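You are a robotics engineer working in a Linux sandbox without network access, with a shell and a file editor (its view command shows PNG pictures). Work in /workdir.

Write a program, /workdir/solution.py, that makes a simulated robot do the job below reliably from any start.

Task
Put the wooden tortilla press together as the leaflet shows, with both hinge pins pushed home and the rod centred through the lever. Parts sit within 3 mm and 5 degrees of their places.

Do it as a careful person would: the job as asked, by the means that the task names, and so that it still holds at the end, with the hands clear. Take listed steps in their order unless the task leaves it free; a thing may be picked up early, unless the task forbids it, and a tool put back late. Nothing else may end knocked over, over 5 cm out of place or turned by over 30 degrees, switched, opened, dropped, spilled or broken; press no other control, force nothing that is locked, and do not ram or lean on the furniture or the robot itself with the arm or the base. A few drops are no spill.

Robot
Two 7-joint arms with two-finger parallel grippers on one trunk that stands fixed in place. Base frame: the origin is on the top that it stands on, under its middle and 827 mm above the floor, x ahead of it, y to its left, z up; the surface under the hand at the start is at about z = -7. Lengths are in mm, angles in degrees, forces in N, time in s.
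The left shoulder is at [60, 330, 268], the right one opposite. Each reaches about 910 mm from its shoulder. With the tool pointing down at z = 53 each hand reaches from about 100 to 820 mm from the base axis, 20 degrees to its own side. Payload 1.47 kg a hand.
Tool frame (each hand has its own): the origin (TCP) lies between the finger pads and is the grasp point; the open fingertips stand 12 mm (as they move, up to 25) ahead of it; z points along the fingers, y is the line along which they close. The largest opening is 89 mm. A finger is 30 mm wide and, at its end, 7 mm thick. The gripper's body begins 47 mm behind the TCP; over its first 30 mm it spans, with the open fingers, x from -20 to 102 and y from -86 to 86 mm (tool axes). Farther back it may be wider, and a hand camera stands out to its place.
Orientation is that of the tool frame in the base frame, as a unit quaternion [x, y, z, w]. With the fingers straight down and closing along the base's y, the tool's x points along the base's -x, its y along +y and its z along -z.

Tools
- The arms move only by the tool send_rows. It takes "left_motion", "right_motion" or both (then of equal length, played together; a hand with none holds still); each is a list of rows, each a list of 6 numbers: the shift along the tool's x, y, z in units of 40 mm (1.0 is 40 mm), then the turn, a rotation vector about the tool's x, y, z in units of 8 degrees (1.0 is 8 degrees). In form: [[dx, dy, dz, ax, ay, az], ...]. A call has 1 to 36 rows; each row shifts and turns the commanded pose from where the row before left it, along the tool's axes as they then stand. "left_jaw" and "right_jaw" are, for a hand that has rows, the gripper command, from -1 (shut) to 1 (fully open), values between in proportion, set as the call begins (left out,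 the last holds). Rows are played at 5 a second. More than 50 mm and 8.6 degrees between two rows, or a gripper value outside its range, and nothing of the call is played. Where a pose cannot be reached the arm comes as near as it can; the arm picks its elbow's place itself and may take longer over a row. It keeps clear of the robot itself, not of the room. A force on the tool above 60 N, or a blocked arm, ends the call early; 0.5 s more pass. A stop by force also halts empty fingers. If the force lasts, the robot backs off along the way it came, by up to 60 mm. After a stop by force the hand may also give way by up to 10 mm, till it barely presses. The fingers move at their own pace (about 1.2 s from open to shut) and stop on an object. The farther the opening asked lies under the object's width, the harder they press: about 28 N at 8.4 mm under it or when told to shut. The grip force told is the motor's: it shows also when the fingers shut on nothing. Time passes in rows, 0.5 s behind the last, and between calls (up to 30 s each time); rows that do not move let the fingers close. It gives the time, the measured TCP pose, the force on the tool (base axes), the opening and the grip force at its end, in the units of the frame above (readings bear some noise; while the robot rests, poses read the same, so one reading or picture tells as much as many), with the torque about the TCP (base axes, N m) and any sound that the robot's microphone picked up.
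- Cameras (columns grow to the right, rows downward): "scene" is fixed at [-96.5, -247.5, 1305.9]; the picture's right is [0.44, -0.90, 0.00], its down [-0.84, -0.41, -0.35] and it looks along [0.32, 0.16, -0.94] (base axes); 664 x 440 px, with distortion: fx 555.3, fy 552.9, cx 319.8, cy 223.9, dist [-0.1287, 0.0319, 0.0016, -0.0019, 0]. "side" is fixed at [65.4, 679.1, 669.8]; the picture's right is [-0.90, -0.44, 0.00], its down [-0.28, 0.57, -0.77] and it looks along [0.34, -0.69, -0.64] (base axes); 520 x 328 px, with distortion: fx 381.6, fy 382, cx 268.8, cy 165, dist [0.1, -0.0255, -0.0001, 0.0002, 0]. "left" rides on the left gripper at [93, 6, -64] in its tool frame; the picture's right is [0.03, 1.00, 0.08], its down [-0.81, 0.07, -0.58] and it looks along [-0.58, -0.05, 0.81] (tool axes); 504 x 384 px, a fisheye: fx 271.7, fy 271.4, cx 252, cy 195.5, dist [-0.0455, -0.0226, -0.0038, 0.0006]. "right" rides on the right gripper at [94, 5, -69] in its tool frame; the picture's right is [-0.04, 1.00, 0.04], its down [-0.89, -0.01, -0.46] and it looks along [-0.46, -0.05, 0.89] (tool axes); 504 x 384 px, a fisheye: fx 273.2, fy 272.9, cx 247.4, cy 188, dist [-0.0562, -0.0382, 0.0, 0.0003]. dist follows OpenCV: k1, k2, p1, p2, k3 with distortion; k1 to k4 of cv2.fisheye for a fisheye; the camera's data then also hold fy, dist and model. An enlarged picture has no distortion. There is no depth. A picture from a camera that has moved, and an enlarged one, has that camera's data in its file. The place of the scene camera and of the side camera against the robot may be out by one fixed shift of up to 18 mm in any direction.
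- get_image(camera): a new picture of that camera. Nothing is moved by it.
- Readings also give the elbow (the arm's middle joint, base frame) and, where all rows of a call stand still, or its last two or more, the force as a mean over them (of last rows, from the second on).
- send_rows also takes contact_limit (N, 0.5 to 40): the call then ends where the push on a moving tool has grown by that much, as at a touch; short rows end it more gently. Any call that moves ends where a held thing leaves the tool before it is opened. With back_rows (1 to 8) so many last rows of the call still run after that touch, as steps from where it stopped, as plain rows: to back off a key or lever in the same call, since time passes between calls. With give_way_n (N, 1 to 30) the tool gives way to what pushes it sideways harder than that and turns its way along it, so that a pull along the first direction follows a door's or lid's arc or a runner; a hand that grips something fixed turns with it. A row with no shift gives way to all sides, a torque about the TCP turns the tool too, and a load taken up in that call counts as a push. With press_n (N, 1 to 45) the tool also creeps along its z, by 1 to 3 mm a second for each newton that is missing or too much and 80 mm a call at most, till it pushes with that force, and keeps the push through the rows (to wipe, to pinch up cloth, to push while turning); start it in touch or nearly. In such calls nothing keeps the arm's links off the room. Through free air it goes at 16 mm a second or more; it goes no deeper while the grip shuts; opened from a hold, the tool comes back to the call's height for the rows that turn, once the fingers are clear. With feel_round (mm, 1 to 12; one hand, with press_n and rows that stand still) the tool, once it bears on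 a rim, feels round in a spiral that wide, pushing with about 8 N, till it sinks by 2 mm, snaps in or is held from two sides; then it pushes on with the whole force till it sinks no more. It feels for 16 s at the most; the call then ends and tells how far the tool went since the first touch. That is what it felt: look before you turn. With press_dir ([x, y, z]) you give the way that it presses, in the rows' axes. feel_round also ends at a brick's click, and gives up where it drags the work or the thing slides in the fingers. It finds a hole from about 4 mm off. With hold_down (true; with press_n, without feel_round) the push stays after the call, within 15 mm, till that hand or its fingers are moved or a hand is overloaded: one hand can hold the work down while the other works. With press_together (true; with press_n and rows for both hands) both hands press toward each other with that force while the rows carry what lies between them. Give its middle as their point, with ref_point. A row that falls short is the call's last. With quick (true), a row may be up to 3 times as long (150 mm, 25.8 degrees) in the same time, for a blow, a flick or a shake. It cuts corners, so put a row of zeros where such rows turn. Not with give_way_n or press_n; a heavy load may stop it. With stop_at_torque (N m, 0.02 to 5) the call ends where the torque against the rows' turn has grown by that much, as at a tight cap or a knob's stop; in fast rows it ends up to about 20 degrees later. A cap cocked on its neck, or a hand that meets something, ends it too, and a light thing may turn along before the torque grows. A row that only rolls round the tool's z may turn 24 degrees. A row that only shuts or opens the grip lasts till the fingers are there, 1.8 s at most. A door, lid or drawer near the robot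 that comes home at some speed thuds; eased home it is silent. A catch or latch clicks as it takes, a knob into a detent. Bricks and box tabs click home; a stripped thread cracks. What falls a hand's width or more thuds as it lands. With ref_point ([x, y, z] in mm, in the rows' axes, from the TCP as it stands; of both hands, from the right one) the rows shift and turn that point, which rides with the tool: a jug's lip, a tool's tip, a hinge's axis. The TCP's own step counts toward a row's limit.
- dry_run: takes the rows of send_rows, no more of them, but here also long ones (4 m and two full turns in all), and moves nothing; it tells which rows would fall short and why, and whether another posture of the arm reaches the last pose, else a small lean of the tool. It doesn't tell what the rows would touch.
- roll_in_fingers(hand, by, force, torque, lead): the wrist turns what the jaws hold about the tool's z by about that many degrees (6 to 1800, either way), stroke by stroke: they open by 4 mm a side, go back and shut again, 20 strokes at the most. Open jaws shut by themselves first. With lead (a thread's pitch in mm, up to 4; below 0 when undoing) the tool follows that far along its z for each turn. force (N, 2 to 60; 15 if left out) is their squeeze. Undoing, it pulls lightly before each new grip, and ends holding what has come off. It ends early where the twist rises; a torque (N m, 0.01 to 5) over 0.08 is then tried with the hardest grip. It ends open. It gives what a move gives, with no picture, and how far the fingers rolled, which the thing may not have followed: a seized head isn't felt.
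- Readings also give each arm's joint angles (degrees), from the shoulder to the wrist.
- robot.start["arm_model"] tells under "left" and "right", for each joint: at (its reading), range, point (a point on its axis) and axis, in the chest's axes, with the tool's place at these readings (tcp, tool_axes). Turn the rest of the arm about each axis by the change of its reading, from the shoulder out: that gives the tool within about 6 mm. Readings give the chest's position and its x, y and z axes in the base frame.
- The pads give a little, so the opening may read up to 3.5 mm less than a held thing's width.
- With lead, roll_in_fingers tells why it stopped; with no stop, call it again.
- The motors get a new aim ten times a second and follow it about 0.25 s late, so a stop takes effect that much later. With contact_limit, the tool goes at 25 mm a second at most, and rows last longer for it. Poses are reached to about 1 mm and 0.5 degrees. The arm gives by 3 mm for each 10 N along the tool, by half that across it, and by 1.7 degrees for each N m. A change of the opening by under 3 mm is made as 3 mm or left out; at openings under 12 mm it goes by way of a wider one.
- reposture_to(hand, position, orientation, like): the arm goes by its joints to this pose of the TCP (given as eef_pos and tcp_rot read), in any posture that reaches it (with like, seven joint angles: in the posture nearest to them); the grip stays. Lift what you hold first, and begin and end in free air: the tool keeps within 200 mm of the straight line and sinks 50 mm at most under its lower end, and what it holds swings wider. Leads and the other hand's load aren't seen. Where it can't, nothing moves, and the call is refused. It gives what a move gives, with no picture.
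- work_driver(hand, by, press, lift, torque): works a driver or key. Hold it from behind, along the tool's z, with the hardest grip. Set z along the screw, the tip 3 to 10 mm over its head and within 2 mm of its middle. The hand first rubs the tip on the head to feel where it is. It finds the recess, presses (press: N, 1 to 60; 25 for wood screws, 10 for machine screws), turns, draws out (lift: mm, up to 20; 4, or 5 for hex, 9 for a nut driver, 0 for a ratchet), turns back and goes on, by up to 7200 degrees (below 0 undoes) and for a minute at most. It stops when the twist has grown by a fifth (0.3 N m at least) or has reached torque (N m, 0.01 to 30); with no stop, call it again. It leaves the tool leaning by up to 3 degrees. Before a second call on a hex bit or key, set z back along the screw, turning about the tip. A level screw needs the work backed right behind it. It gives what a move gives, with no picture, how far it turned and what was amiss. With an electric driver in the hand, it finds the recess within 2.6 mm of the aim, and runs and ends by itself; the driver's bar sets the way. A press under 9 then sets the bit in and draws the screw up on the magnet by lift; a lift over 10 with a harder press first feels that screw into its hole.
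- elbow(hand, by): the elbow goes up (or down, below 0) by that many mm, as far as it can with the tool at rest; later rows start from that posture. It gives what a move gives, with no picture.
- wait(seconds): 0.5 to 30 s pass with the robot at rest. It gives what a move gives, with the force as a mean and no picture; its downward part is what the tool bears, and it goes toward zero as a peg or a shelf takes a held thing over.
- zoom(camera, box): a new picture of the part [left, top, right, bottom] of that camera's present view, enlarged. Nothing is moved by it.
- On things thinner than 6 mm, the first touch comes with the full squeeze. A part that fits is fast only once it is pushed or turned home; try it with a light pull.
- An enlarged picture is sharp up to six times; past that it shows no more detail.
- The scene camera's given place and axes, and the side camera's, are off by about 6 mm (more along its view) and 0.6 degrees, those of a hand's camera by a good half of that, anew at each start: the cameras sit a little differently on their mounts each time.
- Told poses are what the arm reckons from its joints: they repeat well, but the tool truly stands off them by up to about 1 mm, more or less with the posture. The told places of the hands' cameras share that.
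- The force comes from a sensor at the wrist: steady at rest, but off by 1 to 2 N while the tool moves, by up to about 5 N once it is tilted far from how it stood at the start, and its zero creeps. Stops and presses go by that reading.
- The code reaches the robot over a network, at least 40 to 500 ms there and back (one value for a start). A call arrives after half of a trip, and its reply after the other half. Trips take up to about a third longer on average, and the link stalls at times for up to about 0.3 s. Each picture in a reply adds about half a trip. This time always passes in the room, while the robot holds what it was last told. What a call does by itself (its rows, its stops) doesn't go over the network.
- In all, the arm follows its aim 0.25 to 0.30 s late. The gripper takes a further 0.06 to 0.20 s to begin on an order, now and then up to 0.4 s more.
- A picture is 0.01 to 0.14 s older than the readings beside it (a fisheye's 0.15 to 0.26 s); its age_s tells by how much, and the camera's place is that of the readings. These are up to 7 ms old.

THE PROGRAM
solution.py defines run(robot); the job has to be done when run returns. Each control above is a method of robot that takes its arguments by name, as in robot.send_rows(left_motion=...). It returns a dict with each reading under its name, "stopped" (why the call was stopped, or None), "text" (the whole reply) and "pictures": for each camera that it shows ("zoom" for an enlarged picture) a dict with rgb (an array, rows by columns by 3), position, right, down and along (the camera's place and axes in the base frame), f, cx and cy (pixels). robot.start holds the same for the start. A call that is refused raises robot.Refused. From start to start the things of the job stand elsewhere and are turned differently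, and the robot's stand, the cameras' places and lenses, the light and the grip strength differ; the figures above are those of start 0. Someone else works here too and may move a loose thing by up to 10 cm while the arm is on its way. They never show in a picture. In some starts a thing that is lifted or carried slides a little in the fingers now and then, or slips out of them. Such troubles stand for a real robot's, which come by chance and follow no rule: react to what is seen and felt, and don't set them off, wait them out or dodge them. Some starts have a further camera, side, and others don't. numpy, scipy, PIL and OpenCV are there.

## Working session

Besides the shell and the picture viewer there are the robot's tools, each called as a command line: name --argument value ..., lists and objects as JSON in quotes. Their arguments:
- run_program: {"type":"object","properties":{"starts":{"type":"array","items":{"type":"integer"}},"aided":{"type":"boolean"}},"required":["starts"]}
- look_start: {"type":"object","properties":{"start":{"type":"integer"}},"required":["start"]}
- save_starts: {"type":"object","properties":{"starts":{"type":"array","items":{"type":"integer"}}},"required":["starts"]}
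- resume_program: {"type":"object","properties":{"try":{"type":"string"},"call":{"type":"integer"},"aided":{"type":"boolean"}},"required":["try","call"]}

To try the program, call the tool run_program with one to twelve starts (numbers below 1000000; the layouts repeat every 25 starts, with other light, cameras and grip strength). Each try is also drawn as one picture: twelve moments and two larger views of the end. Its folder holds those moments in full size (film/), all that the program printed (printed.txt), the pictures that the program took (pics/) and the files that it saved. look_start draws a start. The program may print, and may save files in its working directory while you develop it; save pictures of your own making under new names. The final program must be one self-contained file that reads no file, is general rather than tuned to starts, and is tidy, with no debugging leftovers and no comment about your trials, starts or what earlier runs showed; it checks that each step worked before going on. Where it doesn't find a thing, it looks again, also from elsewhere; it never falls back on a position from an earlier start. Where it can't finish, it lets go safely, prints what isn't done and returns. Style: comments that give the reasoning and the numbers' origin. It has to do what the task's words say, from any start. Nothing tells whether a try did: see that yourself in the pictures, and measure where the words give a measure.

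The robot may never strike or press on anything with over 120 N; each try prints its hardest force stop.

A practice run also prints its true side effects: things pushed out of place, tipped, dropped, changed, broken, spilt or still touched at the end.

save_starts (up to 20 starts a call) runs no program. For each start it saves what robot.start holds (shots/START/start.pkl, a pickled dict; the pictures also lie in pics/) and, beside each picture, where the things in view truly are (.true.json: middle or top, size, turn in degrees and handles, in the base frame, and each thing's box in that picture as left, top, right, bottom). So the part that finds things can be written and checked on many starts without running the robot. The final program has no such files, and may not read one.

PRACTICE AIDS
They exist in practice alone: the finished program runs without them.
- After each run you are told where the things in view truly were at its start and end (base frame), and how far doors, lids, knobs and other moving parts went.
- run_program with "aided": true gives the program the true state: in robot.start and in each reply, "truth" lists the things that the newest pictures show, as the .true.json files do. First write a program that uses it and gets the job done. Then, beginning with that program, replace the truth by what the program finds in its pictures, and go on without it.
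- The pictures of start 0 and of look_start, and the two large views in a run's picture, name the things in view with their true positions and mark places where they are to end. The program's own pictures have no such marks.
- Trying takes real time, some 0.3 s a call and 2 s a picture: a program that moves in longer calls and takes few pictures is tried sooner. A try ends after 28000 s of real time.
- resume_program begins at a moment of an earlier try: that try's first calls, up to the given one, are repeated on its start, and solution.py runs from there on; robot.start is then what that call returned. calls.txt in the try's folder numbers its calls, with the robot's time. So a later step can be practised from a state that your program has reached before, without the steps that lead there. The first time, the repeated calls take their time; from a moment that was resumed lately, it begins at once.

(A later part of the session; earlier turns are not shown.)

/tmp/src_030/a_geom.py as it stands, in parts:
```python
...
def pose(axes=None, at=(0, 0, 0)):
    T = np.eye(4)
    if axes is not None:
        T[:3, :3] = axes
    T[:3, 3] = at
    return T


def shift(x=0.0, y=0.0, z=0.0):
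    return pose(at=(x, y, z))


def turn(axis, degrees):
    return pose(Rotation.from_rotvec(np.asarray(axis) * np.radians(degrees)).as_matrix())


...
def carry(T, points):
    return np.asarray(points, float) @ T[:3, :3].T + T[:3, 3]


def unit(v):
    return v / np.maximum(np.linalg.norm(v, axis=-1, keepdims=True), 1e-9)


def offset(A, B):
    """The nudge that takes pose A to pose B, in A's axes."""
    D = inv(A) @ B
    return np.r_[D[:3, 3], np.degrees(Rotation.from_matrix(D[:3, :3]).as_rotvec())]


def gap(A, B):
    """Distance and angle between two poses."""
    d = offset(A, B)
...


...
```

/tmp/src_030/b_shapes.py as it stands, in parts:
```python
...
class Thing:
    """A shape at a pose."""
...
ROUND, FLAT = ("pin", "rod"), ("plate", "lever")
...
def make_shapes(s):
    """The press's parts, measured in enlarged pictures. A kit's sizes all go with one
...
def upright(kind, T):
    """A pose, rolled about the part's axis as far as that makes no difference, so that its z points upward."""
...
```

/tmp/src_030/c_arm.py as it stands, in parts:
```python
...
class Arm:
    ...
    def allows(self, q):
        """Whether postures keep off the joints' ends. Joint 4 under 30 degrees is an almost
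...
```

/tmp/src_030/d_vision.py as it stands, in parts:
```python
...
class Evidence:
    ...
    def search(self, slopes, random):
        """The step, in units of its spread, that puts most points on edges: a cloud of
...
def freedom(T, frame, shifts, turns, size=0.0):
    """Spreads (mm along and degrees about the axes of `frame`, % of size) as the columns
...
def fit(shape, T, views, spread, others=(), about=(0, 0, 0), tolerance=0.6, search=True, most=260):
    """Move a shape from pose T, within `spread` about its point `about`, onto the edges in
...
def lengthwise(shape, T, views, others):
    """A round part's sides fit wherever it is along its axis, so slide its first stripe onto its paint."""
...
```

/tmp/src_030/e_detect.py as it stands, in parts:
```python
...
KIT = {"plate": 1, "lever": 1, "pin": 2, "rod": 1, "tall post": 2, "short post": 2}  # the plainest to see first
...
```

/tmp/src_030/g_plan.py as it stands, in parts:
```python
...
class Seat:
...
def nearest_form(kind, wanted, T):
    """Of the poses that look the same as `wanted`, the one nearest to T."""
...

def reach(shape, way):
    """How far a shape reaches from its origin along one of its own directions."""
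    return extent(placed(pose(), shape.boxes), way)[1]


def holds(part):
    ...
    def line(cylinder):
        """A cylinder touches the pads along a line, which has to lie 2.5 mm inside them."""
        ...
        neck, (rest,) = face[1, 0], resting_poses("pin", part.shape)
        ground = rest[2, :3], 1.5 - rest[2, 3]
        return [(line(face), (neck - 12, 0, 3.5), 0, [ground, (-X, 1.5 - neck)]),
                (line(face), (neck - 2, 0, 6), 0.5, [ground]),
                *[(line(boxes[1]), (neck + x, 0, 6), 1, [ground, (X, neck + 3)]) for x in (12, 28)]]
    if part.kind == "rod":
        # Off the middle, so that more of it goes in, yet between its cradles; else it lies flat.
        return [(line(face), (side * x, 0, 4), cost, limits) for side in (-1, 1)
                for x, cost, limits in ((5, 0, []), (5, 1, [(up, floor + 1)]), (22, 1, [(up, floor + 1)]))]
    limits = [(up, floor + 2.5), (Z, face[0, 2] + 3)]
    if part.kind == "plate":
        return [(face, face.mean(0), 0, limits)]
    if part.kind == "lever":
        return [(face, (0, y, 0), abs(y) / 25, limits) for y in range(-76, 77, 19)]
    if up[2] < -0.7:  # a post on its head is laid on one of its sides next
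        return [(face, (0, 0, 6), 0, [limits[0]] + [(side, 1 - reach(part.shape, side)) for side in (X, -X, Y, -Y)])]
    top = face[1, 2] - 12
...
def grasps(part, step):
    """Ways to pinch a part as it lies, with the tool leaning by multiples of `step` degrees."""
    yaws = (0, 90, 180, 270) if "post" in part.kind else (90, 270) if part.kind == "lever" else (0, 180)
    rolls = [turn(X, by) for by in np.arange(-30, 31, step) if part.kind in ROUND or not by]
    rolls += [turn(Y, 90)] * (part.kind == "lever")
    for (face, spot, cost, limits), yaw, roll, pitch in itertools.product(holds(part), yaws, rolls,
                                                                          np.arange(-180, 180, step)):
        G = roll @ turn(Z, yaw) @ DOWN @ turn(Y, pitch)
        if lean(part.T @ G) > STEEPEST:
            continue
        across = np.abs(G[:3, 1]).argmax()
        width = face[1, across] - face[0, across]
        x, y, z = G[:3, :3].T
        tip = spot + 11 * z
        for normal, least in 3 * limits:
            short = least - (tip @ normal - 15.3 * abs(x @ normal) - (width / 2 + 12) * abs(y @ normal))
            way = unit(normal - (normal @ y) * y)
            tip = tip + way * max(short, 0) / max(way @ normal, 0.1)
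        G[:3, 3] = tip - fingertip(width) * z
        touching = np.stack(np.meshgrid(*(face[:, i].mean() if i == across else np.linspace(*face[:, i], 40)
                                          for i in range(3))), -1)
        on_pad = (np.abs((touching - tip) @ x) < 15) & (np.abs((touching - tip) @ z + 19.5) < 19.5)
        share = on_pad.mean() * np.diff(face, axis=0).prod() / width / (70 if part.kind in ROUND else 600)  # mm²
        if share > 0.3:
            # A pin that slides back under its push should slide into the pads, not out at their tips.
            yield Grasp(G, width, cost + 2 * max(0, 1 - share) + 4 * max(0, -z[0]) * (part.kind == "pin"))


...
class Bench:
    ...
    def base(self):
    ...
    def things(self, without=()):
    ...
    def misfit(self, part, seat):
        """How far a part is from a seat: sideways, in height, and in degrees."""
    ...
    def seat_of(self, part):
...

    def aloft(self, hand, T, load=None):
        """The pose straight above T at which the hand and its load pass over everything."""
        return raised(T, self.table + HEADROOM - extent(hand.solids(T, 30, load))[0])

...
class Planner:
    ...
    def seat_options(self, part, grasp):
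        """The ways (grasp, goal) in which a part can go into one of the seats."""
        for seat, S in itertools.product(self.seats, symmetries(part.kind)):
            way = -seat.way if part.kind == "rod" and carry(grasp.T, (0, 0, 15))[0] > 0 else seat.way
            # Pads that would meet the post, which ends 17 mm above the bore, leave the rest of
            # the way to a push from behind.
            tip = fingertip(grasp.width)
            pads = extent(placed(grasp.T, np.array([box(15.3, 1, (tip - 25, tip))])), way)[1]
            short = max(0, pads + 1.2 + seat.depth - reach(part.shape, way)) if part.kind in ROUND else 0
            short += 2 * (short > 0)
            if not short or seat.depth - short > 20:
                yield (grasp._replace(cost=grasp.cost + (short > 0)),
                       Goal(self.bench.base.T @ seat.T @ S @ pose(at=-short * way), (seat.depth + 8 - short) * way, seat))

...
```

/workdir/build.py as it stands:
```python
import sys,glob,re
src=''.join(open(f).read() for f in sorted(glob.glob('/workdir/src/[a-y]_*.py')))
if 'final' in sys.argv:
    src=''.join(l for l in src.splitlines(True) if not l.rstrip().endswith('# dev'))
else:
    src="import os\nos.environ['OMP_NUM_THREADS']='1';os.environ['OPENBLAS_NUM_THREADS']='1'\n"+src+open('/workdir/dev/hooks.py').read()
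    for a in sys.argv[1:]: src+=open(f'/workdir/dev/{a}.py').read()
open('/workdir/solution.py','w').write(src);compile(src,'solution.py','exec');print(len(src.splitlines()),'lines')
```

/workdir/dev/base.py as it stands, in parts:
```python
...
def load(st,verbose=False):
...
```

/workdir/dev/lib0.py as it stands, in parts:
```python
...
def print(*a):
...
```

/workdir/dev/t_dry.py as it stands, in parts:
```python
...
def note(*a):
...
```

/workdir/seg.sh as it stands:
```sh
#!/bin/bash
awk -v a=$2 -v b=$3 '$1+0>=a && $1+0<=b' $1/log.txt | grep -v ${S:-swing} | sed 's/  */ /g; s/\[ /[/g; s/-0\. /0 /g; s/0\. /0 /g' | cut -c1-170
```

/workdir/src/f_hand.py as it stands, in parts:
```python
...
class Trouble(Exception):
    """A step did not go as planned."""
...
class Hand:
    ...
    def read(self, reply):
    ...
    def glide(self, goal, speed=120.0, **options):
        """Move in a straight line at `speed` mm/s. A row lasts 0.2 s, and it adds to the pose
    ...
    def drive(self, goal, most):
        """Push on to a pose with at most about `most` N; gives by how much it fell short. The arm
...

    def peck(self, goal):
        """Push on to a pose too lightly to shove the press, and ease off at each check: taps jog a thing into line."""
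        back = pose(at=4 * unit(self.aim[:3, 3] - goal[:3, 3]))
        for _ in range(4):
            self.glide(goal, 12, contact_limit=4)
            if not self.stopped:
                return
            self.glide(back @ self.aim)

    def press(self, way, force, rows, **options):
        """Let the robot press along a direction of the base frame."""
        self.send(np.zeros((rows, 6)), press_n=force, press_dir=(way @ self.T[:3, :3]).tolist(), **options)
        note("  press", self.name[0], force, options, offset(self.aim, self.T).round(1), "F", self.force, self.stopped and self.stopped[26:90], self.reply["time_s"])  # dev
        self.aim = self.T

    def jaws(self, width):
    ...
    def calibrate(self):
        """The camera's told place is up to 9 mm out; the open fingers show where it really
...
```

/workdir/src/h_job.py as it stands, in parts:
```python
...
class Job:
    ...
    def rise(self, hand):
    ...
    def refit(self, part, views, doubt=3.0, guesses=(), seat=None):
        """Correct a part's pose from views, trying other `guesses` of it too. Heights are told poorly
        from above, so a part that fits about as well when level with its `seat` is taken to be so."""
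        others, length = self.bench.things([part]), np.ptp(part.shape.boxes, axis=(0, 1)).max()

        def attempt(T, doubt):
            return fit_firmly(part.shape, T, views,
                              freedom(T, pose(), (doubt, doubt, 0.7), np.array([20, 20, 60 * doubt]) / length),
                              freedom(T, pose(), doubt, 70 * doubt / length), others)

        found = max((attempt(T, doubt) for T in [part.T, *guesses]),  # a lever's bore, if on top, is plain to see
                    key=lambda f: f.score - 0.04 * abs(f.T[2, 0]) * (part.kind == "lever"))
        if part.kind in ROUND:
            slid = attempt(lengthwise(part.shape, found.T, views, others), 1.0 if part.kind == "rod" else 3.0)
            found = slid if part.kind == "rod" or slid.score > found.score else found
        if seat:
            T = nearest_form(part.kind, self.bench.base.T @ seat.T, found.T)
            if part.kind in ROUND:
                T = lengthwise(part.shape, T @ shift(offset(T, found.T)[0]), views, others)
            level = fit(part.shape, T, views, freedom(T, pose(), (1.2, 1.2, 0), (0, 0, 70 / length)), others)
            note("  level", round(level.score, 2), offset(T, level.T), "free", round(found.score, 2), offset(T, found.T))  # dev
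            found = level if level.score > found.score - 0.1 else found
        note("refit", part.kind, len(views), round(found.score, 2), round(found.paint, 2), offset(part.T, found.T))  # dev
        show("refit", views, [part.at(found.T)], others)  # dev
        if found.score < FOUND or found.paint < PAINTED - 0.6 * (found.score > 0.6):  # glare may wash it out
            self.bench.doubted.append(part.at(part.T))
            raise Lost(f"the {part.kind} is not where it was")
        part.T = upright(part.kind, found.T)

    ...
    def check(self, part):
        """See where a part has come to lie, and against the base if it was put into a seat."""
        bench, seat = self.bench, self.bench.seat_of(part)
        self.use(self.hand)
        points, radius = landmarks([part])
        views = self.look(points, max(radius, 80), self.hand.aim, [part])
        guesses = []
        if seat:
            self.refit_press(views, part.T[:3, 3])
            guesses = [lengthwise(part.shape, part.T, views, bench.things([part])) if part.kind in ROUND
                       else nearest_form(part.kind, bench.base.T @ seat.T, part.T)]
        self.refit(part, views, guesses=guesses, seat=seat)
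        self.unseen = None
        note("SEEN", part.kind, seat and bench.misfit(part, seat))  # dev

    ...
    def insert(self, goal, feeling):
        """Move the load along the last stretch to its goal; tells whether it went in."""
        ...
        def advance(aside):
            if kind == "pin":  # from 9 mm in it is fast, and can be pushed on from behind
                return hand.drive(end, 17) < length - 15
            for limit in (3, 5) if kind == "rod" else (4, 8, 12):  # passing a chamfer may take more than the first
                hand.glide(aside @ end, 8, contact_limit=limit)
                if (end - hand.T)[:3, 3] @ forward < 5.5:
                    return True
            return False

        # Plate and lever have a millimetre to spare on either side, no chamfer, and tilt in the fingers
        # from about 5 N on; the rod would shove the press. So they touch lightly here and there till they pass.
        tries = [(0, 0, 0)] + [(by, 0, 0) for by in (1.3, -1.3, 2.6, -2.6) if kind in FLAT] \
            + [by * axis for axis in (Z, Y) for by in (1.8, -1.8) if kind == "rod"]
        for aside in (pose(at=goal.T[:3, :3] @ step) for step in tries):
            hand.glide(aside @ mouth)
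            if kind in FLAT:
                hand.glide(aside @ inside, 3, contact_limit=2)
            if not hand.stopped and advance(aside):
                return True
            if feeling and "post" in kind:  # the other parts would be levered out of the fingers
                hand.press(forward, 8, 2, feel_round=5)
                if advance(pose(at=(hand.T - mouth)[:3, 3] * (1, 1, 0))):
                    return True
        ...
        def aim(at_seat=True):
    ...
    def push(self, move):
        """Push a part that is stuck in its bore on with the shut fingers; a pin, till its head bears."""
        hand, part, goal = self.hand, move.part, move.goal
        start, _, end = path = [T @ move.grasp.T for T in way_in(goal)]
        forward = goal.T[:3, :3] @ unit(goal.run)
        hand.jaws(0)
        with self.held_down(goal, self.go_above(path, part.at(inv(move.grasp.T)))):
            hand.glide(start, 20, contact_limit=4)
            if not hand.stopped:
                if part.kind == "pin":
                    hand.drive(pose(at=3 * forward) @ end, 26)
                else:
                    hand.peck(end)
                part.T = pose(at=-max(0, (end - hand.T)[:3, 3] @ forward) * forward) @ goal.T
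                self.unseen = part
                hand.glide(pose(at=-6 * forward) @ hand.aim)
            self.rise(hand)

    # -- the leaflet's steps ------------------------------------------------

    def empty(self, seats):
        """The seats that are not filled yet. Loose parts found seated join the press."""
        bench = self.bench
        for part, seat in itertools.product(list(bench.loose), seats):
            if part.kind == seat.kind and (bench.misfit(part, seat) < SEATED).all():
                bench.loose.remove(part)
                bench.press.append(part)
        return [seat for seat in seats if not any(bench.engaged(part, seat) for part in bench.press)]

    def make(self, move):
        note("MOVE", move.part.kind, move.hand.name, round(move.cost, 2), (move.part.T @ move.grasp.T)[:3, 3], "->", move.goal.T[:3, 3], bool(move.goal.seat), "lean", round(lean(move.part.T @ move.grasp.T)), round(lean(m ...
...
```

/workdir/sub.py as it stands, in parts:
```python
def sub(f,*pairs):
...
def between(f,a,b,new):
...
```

View /workdir/v/a.jpg

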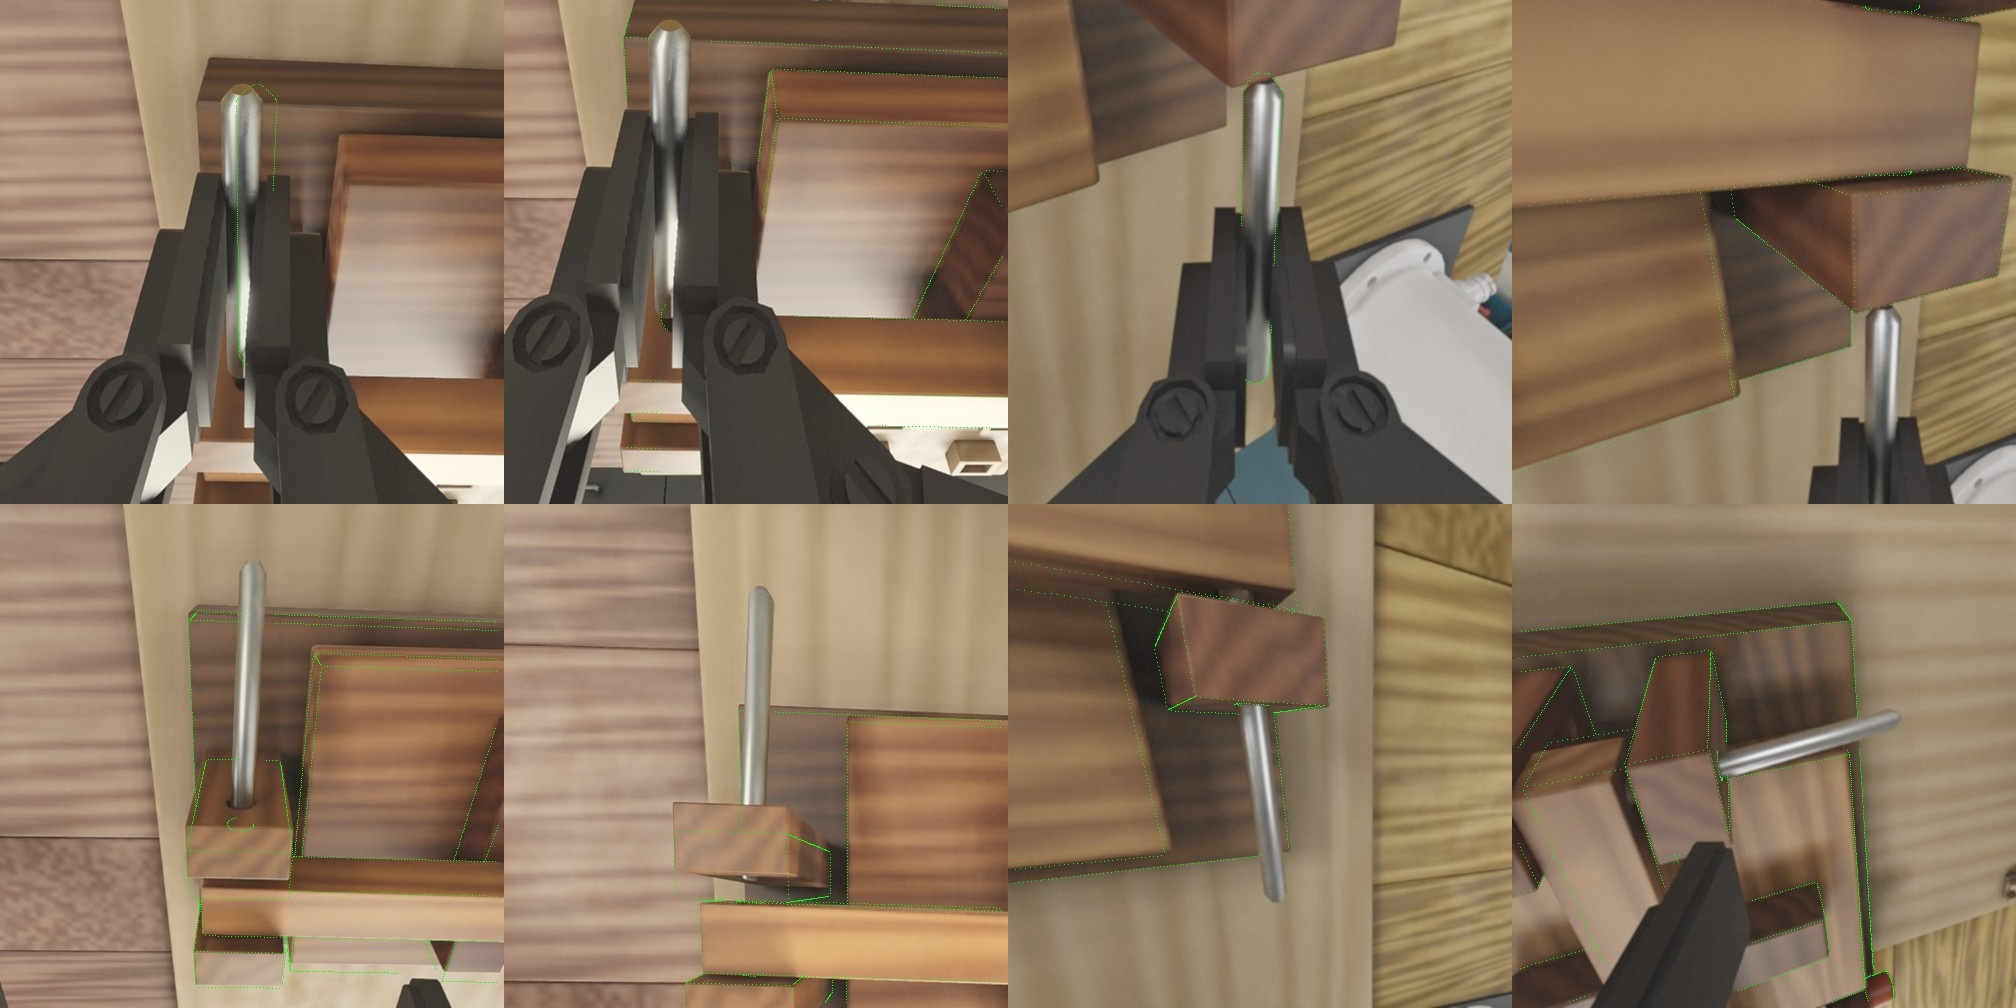

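```bash
cd /workdir && grep -B4 "SEEN lever" runs/030_start{6,28,5,1,29,32,34}/log.txt | grep level | cut -c1-150; n=$(grep -n "MOVE rod" runs/030_start6/log.txt | head -1 | cut -d: -f1); tail -n +$n runs/030_start6/log.txt | grep -E "MOVE|SEEN|in hand|force on|changed" | sed -E 's/ +/ /g; s/ [a-z]*\): the force.* ([0-9.]*)$/ STOP \1/' | cut -c1-150 | head -22; cat dev/x_pin.py | head -40
```

```text
runs/030_start6/log.txt-2071   level 0.93 [-0.39  1.71  0.    0.    0.    0.36] free 0.93 [-0.39  0.93  0.56  0.01  0.    0.47]
runs/030_start6/log.txt-2122   level 0.94 [-0.44  0.52  0.    0.    0.    0.24] free 0.93 [-0.42 -0.29  0.51  0.01  0.    0.26]
runs/030_start28/log.txt-1287   level 0.75 [0.1  1.08 0.   0.   0.   0.01] free 0.8 [ 0.14  1.17  1.15  0.16  0.13 -0.  ]
runs/030_start5/log.txt-1612   level 1.04 [ 0.02 -0.24  0.    0.    0.   -0.12] free 1.06 [ 0.01 -0.35  0.15  0.01  0.   -0.15]
runs/030_start1/log.txt-1144   level 0.95 [-0.05 -0.92  0.    0.    0.   -0.1 ] free 0.96 [-0.05 -1.08  0.03 -0.   -0.   -0.11]
runs/030_start29/log.txt-1634   level 0.84 [-0.42  0.16  0.    0.    0.    0.24] free 0.91 [-0.18  0.76  3.77  0.44  0.02 -0.02]
runs/030_start29/log.txt-1915   level 1.05 [ 0.58 -0.07  0.    0.    0.   -0.1 ] free 1.07 [ 0.56  1.08  0.58 -0.    0.   -0.12]
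runs/030_start32/log.txt- 987   level 0.96 [-0.17  0.33  0.    0.    0.   -0.09] free 0.95 [-0.18  0.34  0.2   0.01  0.   -0.08]
runs/030_start34/log.txt-2741   level 0.98 [-0.32  0.14  0.    0.    0.    0.32] free 0.98 [-0.3  -1.42  1.23 -0.03  0.    0.37]
2129 MOVE rod left 3.45 [ 240.24 -302.13 31.99] -> [236.24 -96.44 79.88] True lean 12 15 [-1.4 0. 17.44] [-0.97 0. 0.26] 23.424
2176 in hand rod 0.79 0.998 [-0.39 -0.37 -0.27 -0.02 0.32 0.23]
2185 in hand rod 0.68 1.0 [ 0.01 -0.06 0.02 0.02 -0.01 -0.06]
2191 glide l [-30. -0.1 -7.8 -0. -0. 0. ] err [21.88 0.41 4.62 -0.17 -0.27 -0.32] F [-0.9 -0.6 1. ] w 7.0 STOP 1674.5
2197 glide l [-21.6 -0.1 -5.6 -0. -0. 0. ] err [17.73 0.4 3.34 0.01 0.05 -0.21] F [-0.3 0.3 -1.5] w 7.0 STOP 1676.5
2346 MOVE rod right 4.5 [ 234.12 -109.61 84.83] -> [250.07 -3.44 81.31] True lean 22 30 [11.96 3.12 15.64] [ 0.87 -0.13 -0.48] 23.424
2511 MOVE rod left 0.55 [ 228.33 -120.25 96.83] -> [242.96 -50.51 80.13] True lean 15 15 [58.92 -4.49 16.74] [ 1. -0. -0.] 0
2545 glide l [ 0. 15.2 56.7 0. -0. -0. ] err [ 0.2 -1.23 -5.33 0.16 0.04 -0.08] F [ 0.2 -0.2 0.5] w 0.0 STOP 1932.5
2551 MOVE rod left 0.34 [ 228.33 -120.25 96.83] -> [242.96 -50.51 80.13] True lean 15 15 [58.92 -4.49 16.74] [ 1. -0. -0.] 0
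2556 glide l [-0. 15.2 56.7 0. -0. -0. ] err [ 0.67 -1.31 -4.58 0.07 -0.05 -0.16] F [-0.2 0.2 0.7] w 0.0 STOP 1940.8
2562 MOVE rod left 0.34 [ 228.33 -120.25 96.83] -> [242.96 -50.51 80.13] True lean 15 15 [58.92 -4.49 16.74] [ 1. -0. -0.] 0
2567 glide l [-0. 15.2 56.7 0. -0. -0. ] err [ 0.84 -2.4 -5.02 0.09 0.12 -0.09] F [-0.5 0. 0.2] w 0.0 STOP 1949.7
2572 MOVE rod left 0.34 [ 228.33 -120.25 96.83] -> [242.96 -50.51 80.13] True lean 15 15 [58.92 -4.49 16.74] [ 1. -0. -0.] 0
2578 glide l [-0. 15.2 56.7 0. -0. -0. ] err [ 1.41 -2.39 -4.3 0.07 -0.05 -0.16] F [-0.1 -0.1 0.4] w 0.0 STOP 1957.8
2584 MOVE rod left 0.34 [ 228.33 -120.25 96.83] -> [242.96 -50.51 80.13] True lean 15 15 [58.92 -4.49 16.74] [ 1. -0. -0.] 0
2589 glide l [-0. 15.2 56.7 0. -0. -0. ] err [ 0.78 -2.73 -4.72 0.08 -0.04 -0.07] F [-0.7 0.2 -0.1] w 0.0 STOP 1965.8
2594 MOVE rod left 0.33 [ 228.33 -120.25 96.83] -> [242.96 -50.51 80.13] True lean 15 15 [58.92 -4.49 16.74] [ 1. -0. -0.] 0
2600 glide l [-0. 15.2 56.7 0. -0. -0. ] err [ 1.26 -2.84 -4.49 0.07 -0.05 -0.16] F [-0.4 0.3 0.5] w 0.0 STOP 1973.8
2605 MOVE rod left 0.33 [ 228.33 -120.25 96.83] -> [242.96 -50.51 80.13] True lean 15 15 [58.92 -4.49 16.74] [ 1. -0. -0.] 0
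2611 glide l [-0. 15.2 56.7 0. -0. -0. ] err [ 0.38 -2.67 -4.74 0. 0.05 -0.08] F [-0.8 0.1 0. ] w 0.0 STOP 1982.0
2616 MOVE rod left 0.33 [ 228.33 -120.25 96.83] -> [242.96 -50.51 80.13] True lean 15 15 [58.92 -4.49 16.74] [ 1. -0. -0.] 0
2621 glide l [-0. 15.2 56.7 0. -0. -0. ] err [ 0.58 -2.75 -4.92 0. 0.05 -0.08] F [-0.5 -0.1 0. ] w 0.0 STOP 1989.8
def resumed(robot,n):
    class R:
        def __getattr__(s,k): return getattr(robot,k)
    r=R(); r.start=pickle.load(open(f'/workdir/shots/{n}/start.pkl','rb'))
    job=Job(r); w=robot.wait(seconds=0.5)
    for h in job.hands: h.read(w); h.aim=h.T
    return job
def run(robot):
    if robot.start['time_s']<1:
        job=resumed(robot,10);L,R=job.hands;job.bench.table=-10;job.use(R)
        def probe(h,T):
            d=offset(h.aim,T);n=30
            r=robot.dry_run(**{h.name+'_motion':[(d/n/[40,40,40,8,8,8]).tolist()]*n});note(h.aim[:3,3].round(),'->',T[:3,3],r['text'][:420])
        for yaw in (180,0):
            job.go(R,[shift(400,100,200)@turn(Z,yaw)@DOWN])
            for p in ((100,250,200),(100,100,200),(100,0,200),(100,250,50),(100,-200,50)): probe(R,shift(*p)@turn(Z,yaw)@DOWN)
        job.go(R,[shift(400,-300,200)@turn(Z,90)@DOWN]);job.go(L,[shift(400,0,200)@turn(Z,-90)@DOWN]);probe(R,shift(400,0,200)@turn(Z,90)@DOWN)
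        job.go(R,[shift(400,-300,200)@turn(Z,-90)@DOWN]);probe(R,shift(400,0,200)@turn(Z,-90)@DOWN)
        return
    job=resumed(robot,7); L,Rr=job.hands; b=job.bench; s=0.9923
    B=pose(at=(336.04,-29.8,18.25))@turn(Z,np.degrees(np.arctan2(-0.996,-0.09)))
    top=carry(B,(-68*s,110.5*s,45*s))
    Tl=pose(at=top+[0,0,60])@turn(Z,180)@turn(X,20)@DOWN@shift(z=-25)
    L.jaws(0)
    job.go(L,[raised(Tl,60),Tl]); L.glide(raised(Tl,-50))
    d=(L.T[:3,:3].T@-Z).tolist()
    L.send([[0]*6]*15,press_n=30,hold_down=True,give_way_n=2,press_dir=d); note('press',L.force,offset(L.aim,L.T))
    a=Rr.aim
    Rr.glide(a@shift(0,-3,2),20)
    for k in range(2):
        Rr.send([[0]*6]*30,press_n=15,feel_round=5,press_dir=[1,0,0]); note(offset(a,Rr.T),Rr.force,Rr.reply['time_s'],Rr.reply['text'][-330:])
        p=Rr.zoom(carry(Rr.T,(25,0,20)),50); cv2.imwrite(f'p{k}.jpg',p['rgb'][...,::-1])
    Rr.jaws(30)
    L.send([[0]*6]*10,press_n=1,give_way_n=2,press_dir=d); note('unpress',L.force,L.T[:3,3]);L.aim=L.T
    L.glide(raised(L.aim,30));note(L.T[:3,3])
```

```bash
cd /workdir && S='-E swing|jaws|glance' ./seg.sh runs/030_start6 2129 2230 | sed -E 's/ +/ /g; s/ [a-z]*\): the force.* ([0-9.]*)$/ STOP \1/' | cut -c1-140; grep -m1 -A3 "sized board" runs/030_start6/log.txt | head -2
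```

```text
2129 MOVE rod left 3.45 [240.24 -302.13 31.99] -> [236.24 -96.44 79.88] True lean 12 15 [-1.4 0 17.44] [-0.97 0 0.26] 23.424
2142 refit press 2 0.62 [0.94 0.81 1.18 0 0 0.06]
2142 pic 122
2142 base alone 0.52 [-0.47 -0.12 0.22 0 0 0.02]
2152 refit rod 2 0.72 1.0 [0.99 -1.04 -0.77 0.07 0.07 1.58]
2152 pic 123
2158 glide l [-20.3 0 91.5 0 0 0 ] err [-0.67 0.7 0.45 0.09 -0.09 0.12] F [-0.4 0.1 -1. ] w 23.7 None 1653.8
2160 refit rod 3 0.59 0.99 [0.02 -0.07 -0.32 0 0.06 0.04]
2161 pic 124
2162 glide l [-1.6 -0.1 7.1 0 0.1 0 ] err [-0.47 0.57 0.17 0.08 -0.15 0.16] F [-0.6 0.1 -1.1] w 23.7 None 1656.8
2164 glide l [-4.6 0 20.7 0 0 0 ] err [-0.74 0.7 -0.42 0.08 -0.15 0.16] F [0 0 -0.9] w 23.7 None 1658.5
2170 glide l [26.6 0 -119.4 0 0 0 ] err [-0.58 -0.1 -0.99 -0.08 -0.14 0.14] F [-0.5 0.1 -1.2] w 7.0 None 1662.2
2176 in hand rod 0.79 0.998 [-0.39 -0.37 -0.27 -0.02 0.32 0.23]
2176 pic 125
2178 refit press 1 0.61 [0.4 1.01 -0.03 0 0 -0.05]
2178 pic 126
2182 glide l [-12.5 -1.4 52.7 0 -0.3 -0.3] err [-0.12 0.25 0.14 -0.18 -0.1 -0.25] F [-0.3 0 -1.5] w 7.0 None 1669.5
2185 in hand rod 0.68 1.0 [0.01 -0.06 0.02 0.02 -0.01 -0.06]
2185 pic 127
2187 glide l [-3.9 0 -1. 0 0 0.1] err [0.37 0.08 0.49 -0.23 -0.03 -0.33] F [-0.3 0 -1.5] w 7.0 None 1672.1
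2191 glide l [-30 -0.1 -7.8 0 0 0 ] err [21.88 0.41 4.62 -0.17 -0.27 -0.32] F [-0.9 -0.6 1. ] w 7.0 STOP 1674.5
2197 glide l [-21.6 -0.1 -5.6 0 0 0 ] err [17.73 0.4 3.34 0.01 0.05 -0.21] F [-0.3 0.3 -1.5] w 7.0 STOP 1676.5
2200 glide l [12.6 0 3.3 0 0 0 ] err [0.33 0.37 0.79 0.02 0.21 -0.21] F [-0.3 0 -1.4] w 7.0 None 1678.2
2201 glide l [0.5 0 -1.7 0 0 0 ] err [0.12 0.61 0.53 0.02 0.21 -0.21] F [-0.2 0.2 -1.4] w 7.0 None 1679.2
2210 glide l [-30 -0.1 -7.8 0 0 0 ] err [0.25 0.19 0.67 0.02 0.21 -0.21] F [-0.1 0.2 -1.5] w 7.0 None 1683.9
2212 glide l [8.8 0 -33.9 0 0 0 ] err [-0.05 0.55 0.79 0.02 0.21 -0.21] F [-0.1 0.2 -1.2] w 17.3 None 1686.3
2213 glide l [4.3 0 -16.8 0 0 0 ] err [0.34 0.2 0.69 -0.08 0.12 -0.14] F [-0.2 0.1 -1.2] w 17.3 None 1687.3
2224 refit press 2 0.52 [-1.12 -0.27 -0.44 0 0 0.16]
2224 pic 128
2224 base alone 0.71 [0.76 0.05 -0.07 0 0 -0.15]
2224 level 0.29 [-0.22 0.94 0 0 0 0.52] free 0.35 [-2.5 0.67 -3.42 0 -3.12 -1.16]
2224 refit rod 2 0.29 0.68 [-4.12 1.09 -1.74 0.01 -0.21 0.32]
2224 pic 129
2224 TROUBLE Lost('the rod is not where it was')
 154   sized board 0.71 0.9280473390477011 [385.53 -53.09  -0.64]
 157   cand board 1 1.39 0.74 0.65 1.0 False [385.51 -53.09  -0.57] [0. 0. 1.]
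```

```bash
cd /workdir && python - <<'EOF'
import cv2,numpy as np,glob
g=lambda n:cv2.imread(glob.glob(f'/workdir/runs/030_start6/f{n:03d}_*.jpg')[0])
cv2.imwrite('/workdir/v/a.jpg',np.hstack([g(127),g(129)]))
EOF
```

```text
(no output)
```

View /workdir/v/a.jpg

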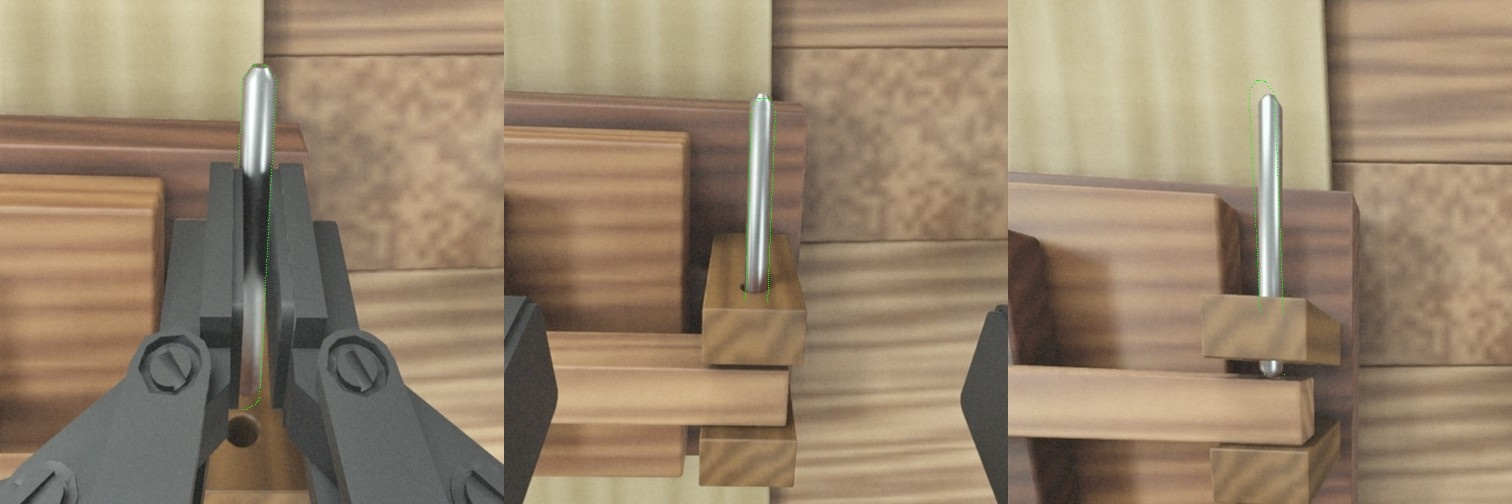

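```bash
cd /workdir && cat > /tmp/e6.py <<'EOF'
import sys; sys.path.insert(0,'/workdir')
from sub import *
between('src/f_hand.py','    def peck(self, goal):','    def press(self, way','''    def coax(self, goal, spread):
        """Ease the rod on to a pose; tells whether it got there. Where it sticks, more force would only
        lever the tall posts out. So it touches lightly at places scattered within `spread` mm of its
        way (by the golden angle), which finds the bore and works the lever into line."""
        way = unit(goal[:3, 3] - self.aim[:3, 3])
        for k in range(14):
            end = pose(at=spread * np.sqrt(k / 13) * carry(turn(way, 137.5 * (k - 1)), -Z)) @ goal
            short = (end - self.aim)[:3, 3] @ way
            if k:
                self.glide(pose(at=-(short + 0.5) * way) @ end, 5)
            self.glide(end, 4, contact_limit=1.8 + k / 10)
            if (end - self.aim)[:3, 3] @ way < 1:
                return True
        return False

''')
sub('src/g_plan.py',
('''        tip = spot + 11 * z
''','''        tip = spot + 11 * z - ((spot - face.mean(0)) @ y) * y
'''),
('''                for x, cost, limits in ((5, 0, []), (5, 1, [(up, floor + 1)]), (22, 1, [(up, floor + 1)]))]''',
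'''                for xs, cost, limits in (((4, 7, 10), 0, []), ((5, 22), 1, [(up, floor + 1)])) for x in xs]'''),
('''            short += 2 * (short > 0)
            if not short or seat.depth - short > 20:
                yield (grasp._replace(cost=grasp.cost + (short > 0)),
''','''            short += (1 if part.kind == "rod" else 2) * (short > 0)
            if not short or seat.depth - short > 20:
                yield (grasp._replace(cost=grasp.cost + (short > 0) + droop(part.kind, short / self.bench.scale) / 2),
'''),
('''def reach(shape, way):''','''def droop(kind, out):
    """By how many degrees a part hangs down in its bore when it is so far out of its seat. The rod
    tips once its middle is outside the post, which begins at 33 mm, as far as its play allows."""
    return np.clip((abs(out) - 34) / 4, 0, 4) * np.sign(out) * (kind == "rod")


def reach(shape, way):'''),
('''    def aloft(self, hand''','''    def lodged(self, kind, T, seat):
        """The pose in which a part that is at about T would rest in a seat; a round one may stick out."""
        home = nearest_form(kind, self.base.T @ seat.T, upright(kind, T))
        out = offset(home, T)[0] * (kind in ROUND)
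        mouth = np.sign(out) * 33 * self.scale
        return home @ shift(mouth) @ turn(Y, droop(kind, out / self.scale)) @ shift(out - mouth)

    def aloft(self, hand'''))
sub('src/h_job.py',
('''            T = nearest_form(part.kind, self.bench.base.T @ seat.T, found.T)
            if part.kind in ROUND:
                T = lengthwise(part.shape, T @ shift(offset(T, found.T)[0]), views, others)
            level = fit(part.shape, T, views, freedom(T, pose(), (1.2, 1.2, 0), (0, 0, 70 / length)), others)
''','''            T, play = self.bench.lodged(part.kind, found.T, seat), 0.6 * (part.kind == "rod")
            if part.kind in ROUND:
                T = self.bench.lodged(part.kind, lengthwise(part.shape, T, views, others), seat)
            level = fit(part.shape, T, views, freedom(T, T, (1.2, 1.2, play), (0, play, 70 / length + play)), others)
'''),
('''            guesses = [lengthwise(part.shape, part.T, views, bench.things([part])) if part.kind in ROUND
                       else nearest_form(part.kind, bench.base.T @ seat.T, part.T)]
''','''            T = bench.lodged(part.kind, part.T, seat)
            guesses = [lengthwise(part.shape, T, views, bench.things([part])) if part.kind in ROUND else T]
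'''),
('''            for limit in (3, 5) if kind == "rod" else (4, 8, 12):  # passing a chamfer may take more than the first
''','''            if kind == "rod":  # once through the post, so is the rod
                return hand.coax(end, 2.5) or (hand.T - start)[:3, 3] @ forward > 30
            for limit in (4, 8, 12):  # passing a chamfer may take more than the first
'''),
('''        # from about 5 N on; the rod would shove the press. So they touch lightly here and there till they pass.
        tries = [(0, 0, 0)] + [(by, 0, 0) for by in (1.3, -1.3, 2.6, -2.6) if kind in FLAT] \\
            + [by * axis for axis in (Z, Y) for by in (1.8, -1.8) if kind == "rod"]
        for aside in (pose(at=goal.T[:3, :3] @ step) for step in tries):
''','''        # from about 5 N on. So they touch lightly here and there till they pass.
        for by in (0, 1.3, -1.3, 2.6, -2.6) if kind in FLAT else (0,):
            aside = pose(at=by * goal.T[:3, 0])
'''))
between('src/h_job.py','''            hand.glide(start, 20, contact_limit=4)''','''    # -- the leaflet's steps''','''            self.unseen = part
            hand.glide(start, 20, contact_limit=3)
            if hand.stopped:
                raise Trouble(f"the fingers came down on the {part.kind}")
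            if part.kind == "pin":
                hand.drive(pose(at=3 * forward) @ end, 26)
            else:  # the rod's end clings to the fingers, which lift it into line within 8 mm, lest it jam
                lined_up = pose(at=min(0, 15 - (end - start)[:3, 3] @ forward) * forward) @ end
                hand.glide(pose(at=5 * forward) @ start, 10, contact_limit=3)
                if hand.coax(lined_up, 3) and gap(lined_up, end)[0] > 0.5:
                    hand.coax(end, 3)
            part.T = pose(at=-max(0, (end - hand.T)[:3, 3] @ forward) * forward) @ goal.T
            hand.glide(pose(at=-6 * forward) @ hand.aim)
            self.rise(hand)

''')
EOF
python /tmp/e6.py && cat > dev/x_resume.py <<'EOF'

import json, glob
_init3 = Job.__init__
def _init4(self, robot):
    cfg = json.load(open('/workdir/dev/resume.json')); t = robot.start['time_s']
    run_, n = min(cfg, key=lambda c: abs(c[2] - t))[:2]
    class R:
        def __getattr__(s, k): return getattr(robot, k)
    r = R(); r.start = pickle.load(open(f'/workdir/runs/{run_}/start.pkl', 'rb'))
    _init3(self, r); w = robot.wait(seconds=0.5); b = self.bench; _n[0] = 1
    for h in self.hands: h.read(w); h.aim = h.T
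    D = pickle.load(open(f'/workdir/runs/{run_}/f{n:03d}.pkl', 'rb')); b.scale = s = D['scale']; b.shapes = SH = make_shapes(s)
    Th = [Thing(k, SH["leaflet's stand" if k == 'stand' else k], T) for k, T in D['others'] + D['things']]
    b.press = [t for t in Th if t.kind == 'base']; b.table = b.base.T[2, 3] - 25 * s
    for t in Th:
        if t.kind != 'base': (b.fixed if t.kind not in KIT else b.press if b.seat_of(t) and b.misfit(t, b.seat_of(t))[0] < 3 else b.loose).append(t)
    self.lost, self.surveyed = False, b.base.T
    self.hand = max(self.hands, key=lambda h: h.T[0, 3])
    for h in self.hands: h.jaws(89); h.calibrate()
    note('RESUMED', run_, [t.kind for t in b.loose])
    if '_prepare' in globals(): _prepare(self)
Job.__init__ = _init4
EOF
cat > dev/moment.py <<'EOF'
import sys,re,json,os
# moment.py RUN 'MOVE rod' [k]: call number and last picture before that log line
run,pat=sys.argv[1:3];k=int(sys.argv[3]) if len(sys.argv)>3 else 0
L=open(f'/workdir/runs/{run}/log.txt').read().splitlines();i=[i for i,l in enumerate(L) if pat in l][k]
n=int([l for l in L[:i] if ' pic ' in l][-1].split()[-1])
t=float(next(l for l in L[i:] if ' swing ' in l).split()[-1])
C=open(f'/workdir/runs/{run}/calls.txt').read().splitlines()
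print(n,t,[c[:70] for c in C if re.search(rf'\b{t:.1f}\b|\b{t:.0f} s',c)])
f='/workdir/dev/resume.json';cfg=json.load(open(f)) if os.path.exists(f) else []
json.dump([c for c in cfg if abs(c[2]-t)>1]+[[run,n,t]],open(f,'w'))
EOF
python build.py x_resume; for r in 030_start28 030_start6 030_start5 027_start9; do python dev/moment.py $r 'MOVE rod'; done; SHOW='TROUBLE MOVE' timeout 500 python dev/t_dry.py 3 6 | grep -E "rod|TROUB|undone" | cut -c1-170
```

```text
2389 lines
83 1129.7 ['660 1129.7 s wait']
121 1626.1 ['997 1626.1 s wait']
92 1227.5 ['792 1227.5 s wait']
83 1062.8 ['668 1062.8 s wait']
    MOVE rod left 5.42 [ 244.43 -267.1    43.4 ] -> [263.94  21.5   89.34] True lean 15 21 [18.39 -0.   25.15] [ 0.97 -0.    0.26] 23.808
    MOVE rod left 0.28 [272.01 -39.13 106.67] -> [259.9   51.85  89.34] True lean 0 0 [61.17 -0.   17.33] [ 1. -0. -0.] 0
   undone [] 39s routes 113 3s max 0.2s legs [ 0 82 21  9  0  1] shR1 shL3 plR3 piL3 piL1 piR6 piR1 taR2 taR6 leR1 roL5 roL0
    MOVE rod left 5.15 [ 240.3  -296.11   28.75] -> [236.47 -91.23  80.11] True lean 2 15 [ 7.    0.   17.92] [-1.  0. -0.] 23.4264
    MOVE rod left 0.71 [ 228.05 -149.56   97.44] -> [242.32 -50.7   80.11] True lean 0 0 [58.93  0.   17.33] [-1.  0. -0.] 0
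   undone [] 56s routes 117 2s max 0.2s legs [ 0 97 16  4] shR1 shR1 plR1 piL3 piL1 piR9s piR4 piR1 taR1 taL3 leL2 roL5 roL1
```

```bash
cd /workdir && sed -i 's/((5, 22), 1, \[(up, floor + 1)\])/((5, 22), 2, [(up, floor + 1)])/' src/g_plan.py && python build.py x_resume
```

```text
2389 lines
```

resume_program --try "030_start28" --call 660 --aided true

```text
start 28: the program ran to its end; ended at 2942 s after 1259 calls; force stops 0; side effects: none; picture: runs/031_start28/film.png
truly, at the start (base frame, mm): press base middle [369.0, 65.0, 20.0], turned -82.0 degrees; short hinge post middle [289.0, -325.0, 28.0], turned -163.0 degrees; tall lever post middle [350.0, -277.0, 50.0], turned -170.0 degrees; hinge pin middle [434.0, 351.0, 12.0], turned -90.0 degrees; short hinge post middle [522.0, -304.0, 28.0], turned 20.0 degrees; tall lever post middle [598.0, -272.0, 12.0], turned -122.0 degrees; hinge pin middle [466.0, -229.0, 12.0], turned 138.0 degrees; pressing plate middle [235.0, 284.0, 27.0], turned 95.0 degrees; press lever middle [395.0, -95.0, 16.0], turned 105.0 degrees; lever rod middle [244.0, -250.0, 18.0], turned -84.0 degrees; tortilla press board middle [341.0, 35.0, 7.0], turned -84.0 degrees; tortilla press leaflet middle [691.0, -37.0, 128.0], turned -86.0 degrees
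truly, at the end (base frame, mm): press base middle [369.0, 65.0, 20.0], turned -82.0 degrees; short hinge post middle [484.0, 14.0, 40.0], turned 98.0 degrees; tall lever post middle [257.0, 72.0, 62.0], turned 98.0 degrees; hinge pin middle [467.0, 143.0, 47.0], turned 98.0 degrees; short hinge post middle [466.0, 146.0, 40.0], turned 98.0 degrees; tall lever post middle [271.0, 5.0, 79.0], turned -72.0 degrees; hinge pin middle [454.0, 42.0, 41.0], turned -80.0 degrees; pressing plate middle [248.0, 255.0, 27.0], turned 111.0 degrees; press lever middle [368.0, 73.0, 45.0], turned -77.0 degrees; lever rod middle [244.0, -250.0, 18.0], turned -84.0 degrees; tortilla press leaflet middle [691.0, -37.0, 128.0], turned -86.0 degrees; tortilla press board middle [341.0, 35.0, 7.0], turned -84.0 degrees
truly, parts that move: mill crank turns from 0 (shut) to 360 (open) degrees: -0 at the start, -0 to -0 on the way, -0 at the end; nutcracker lever turns from 0 (shut) to 100 (open) degrees: 100 at the start, 100 to 100 on the way, 100 at the end
Giving up: the base is nowhere to be seen
Not done: rod centred through the lever
```

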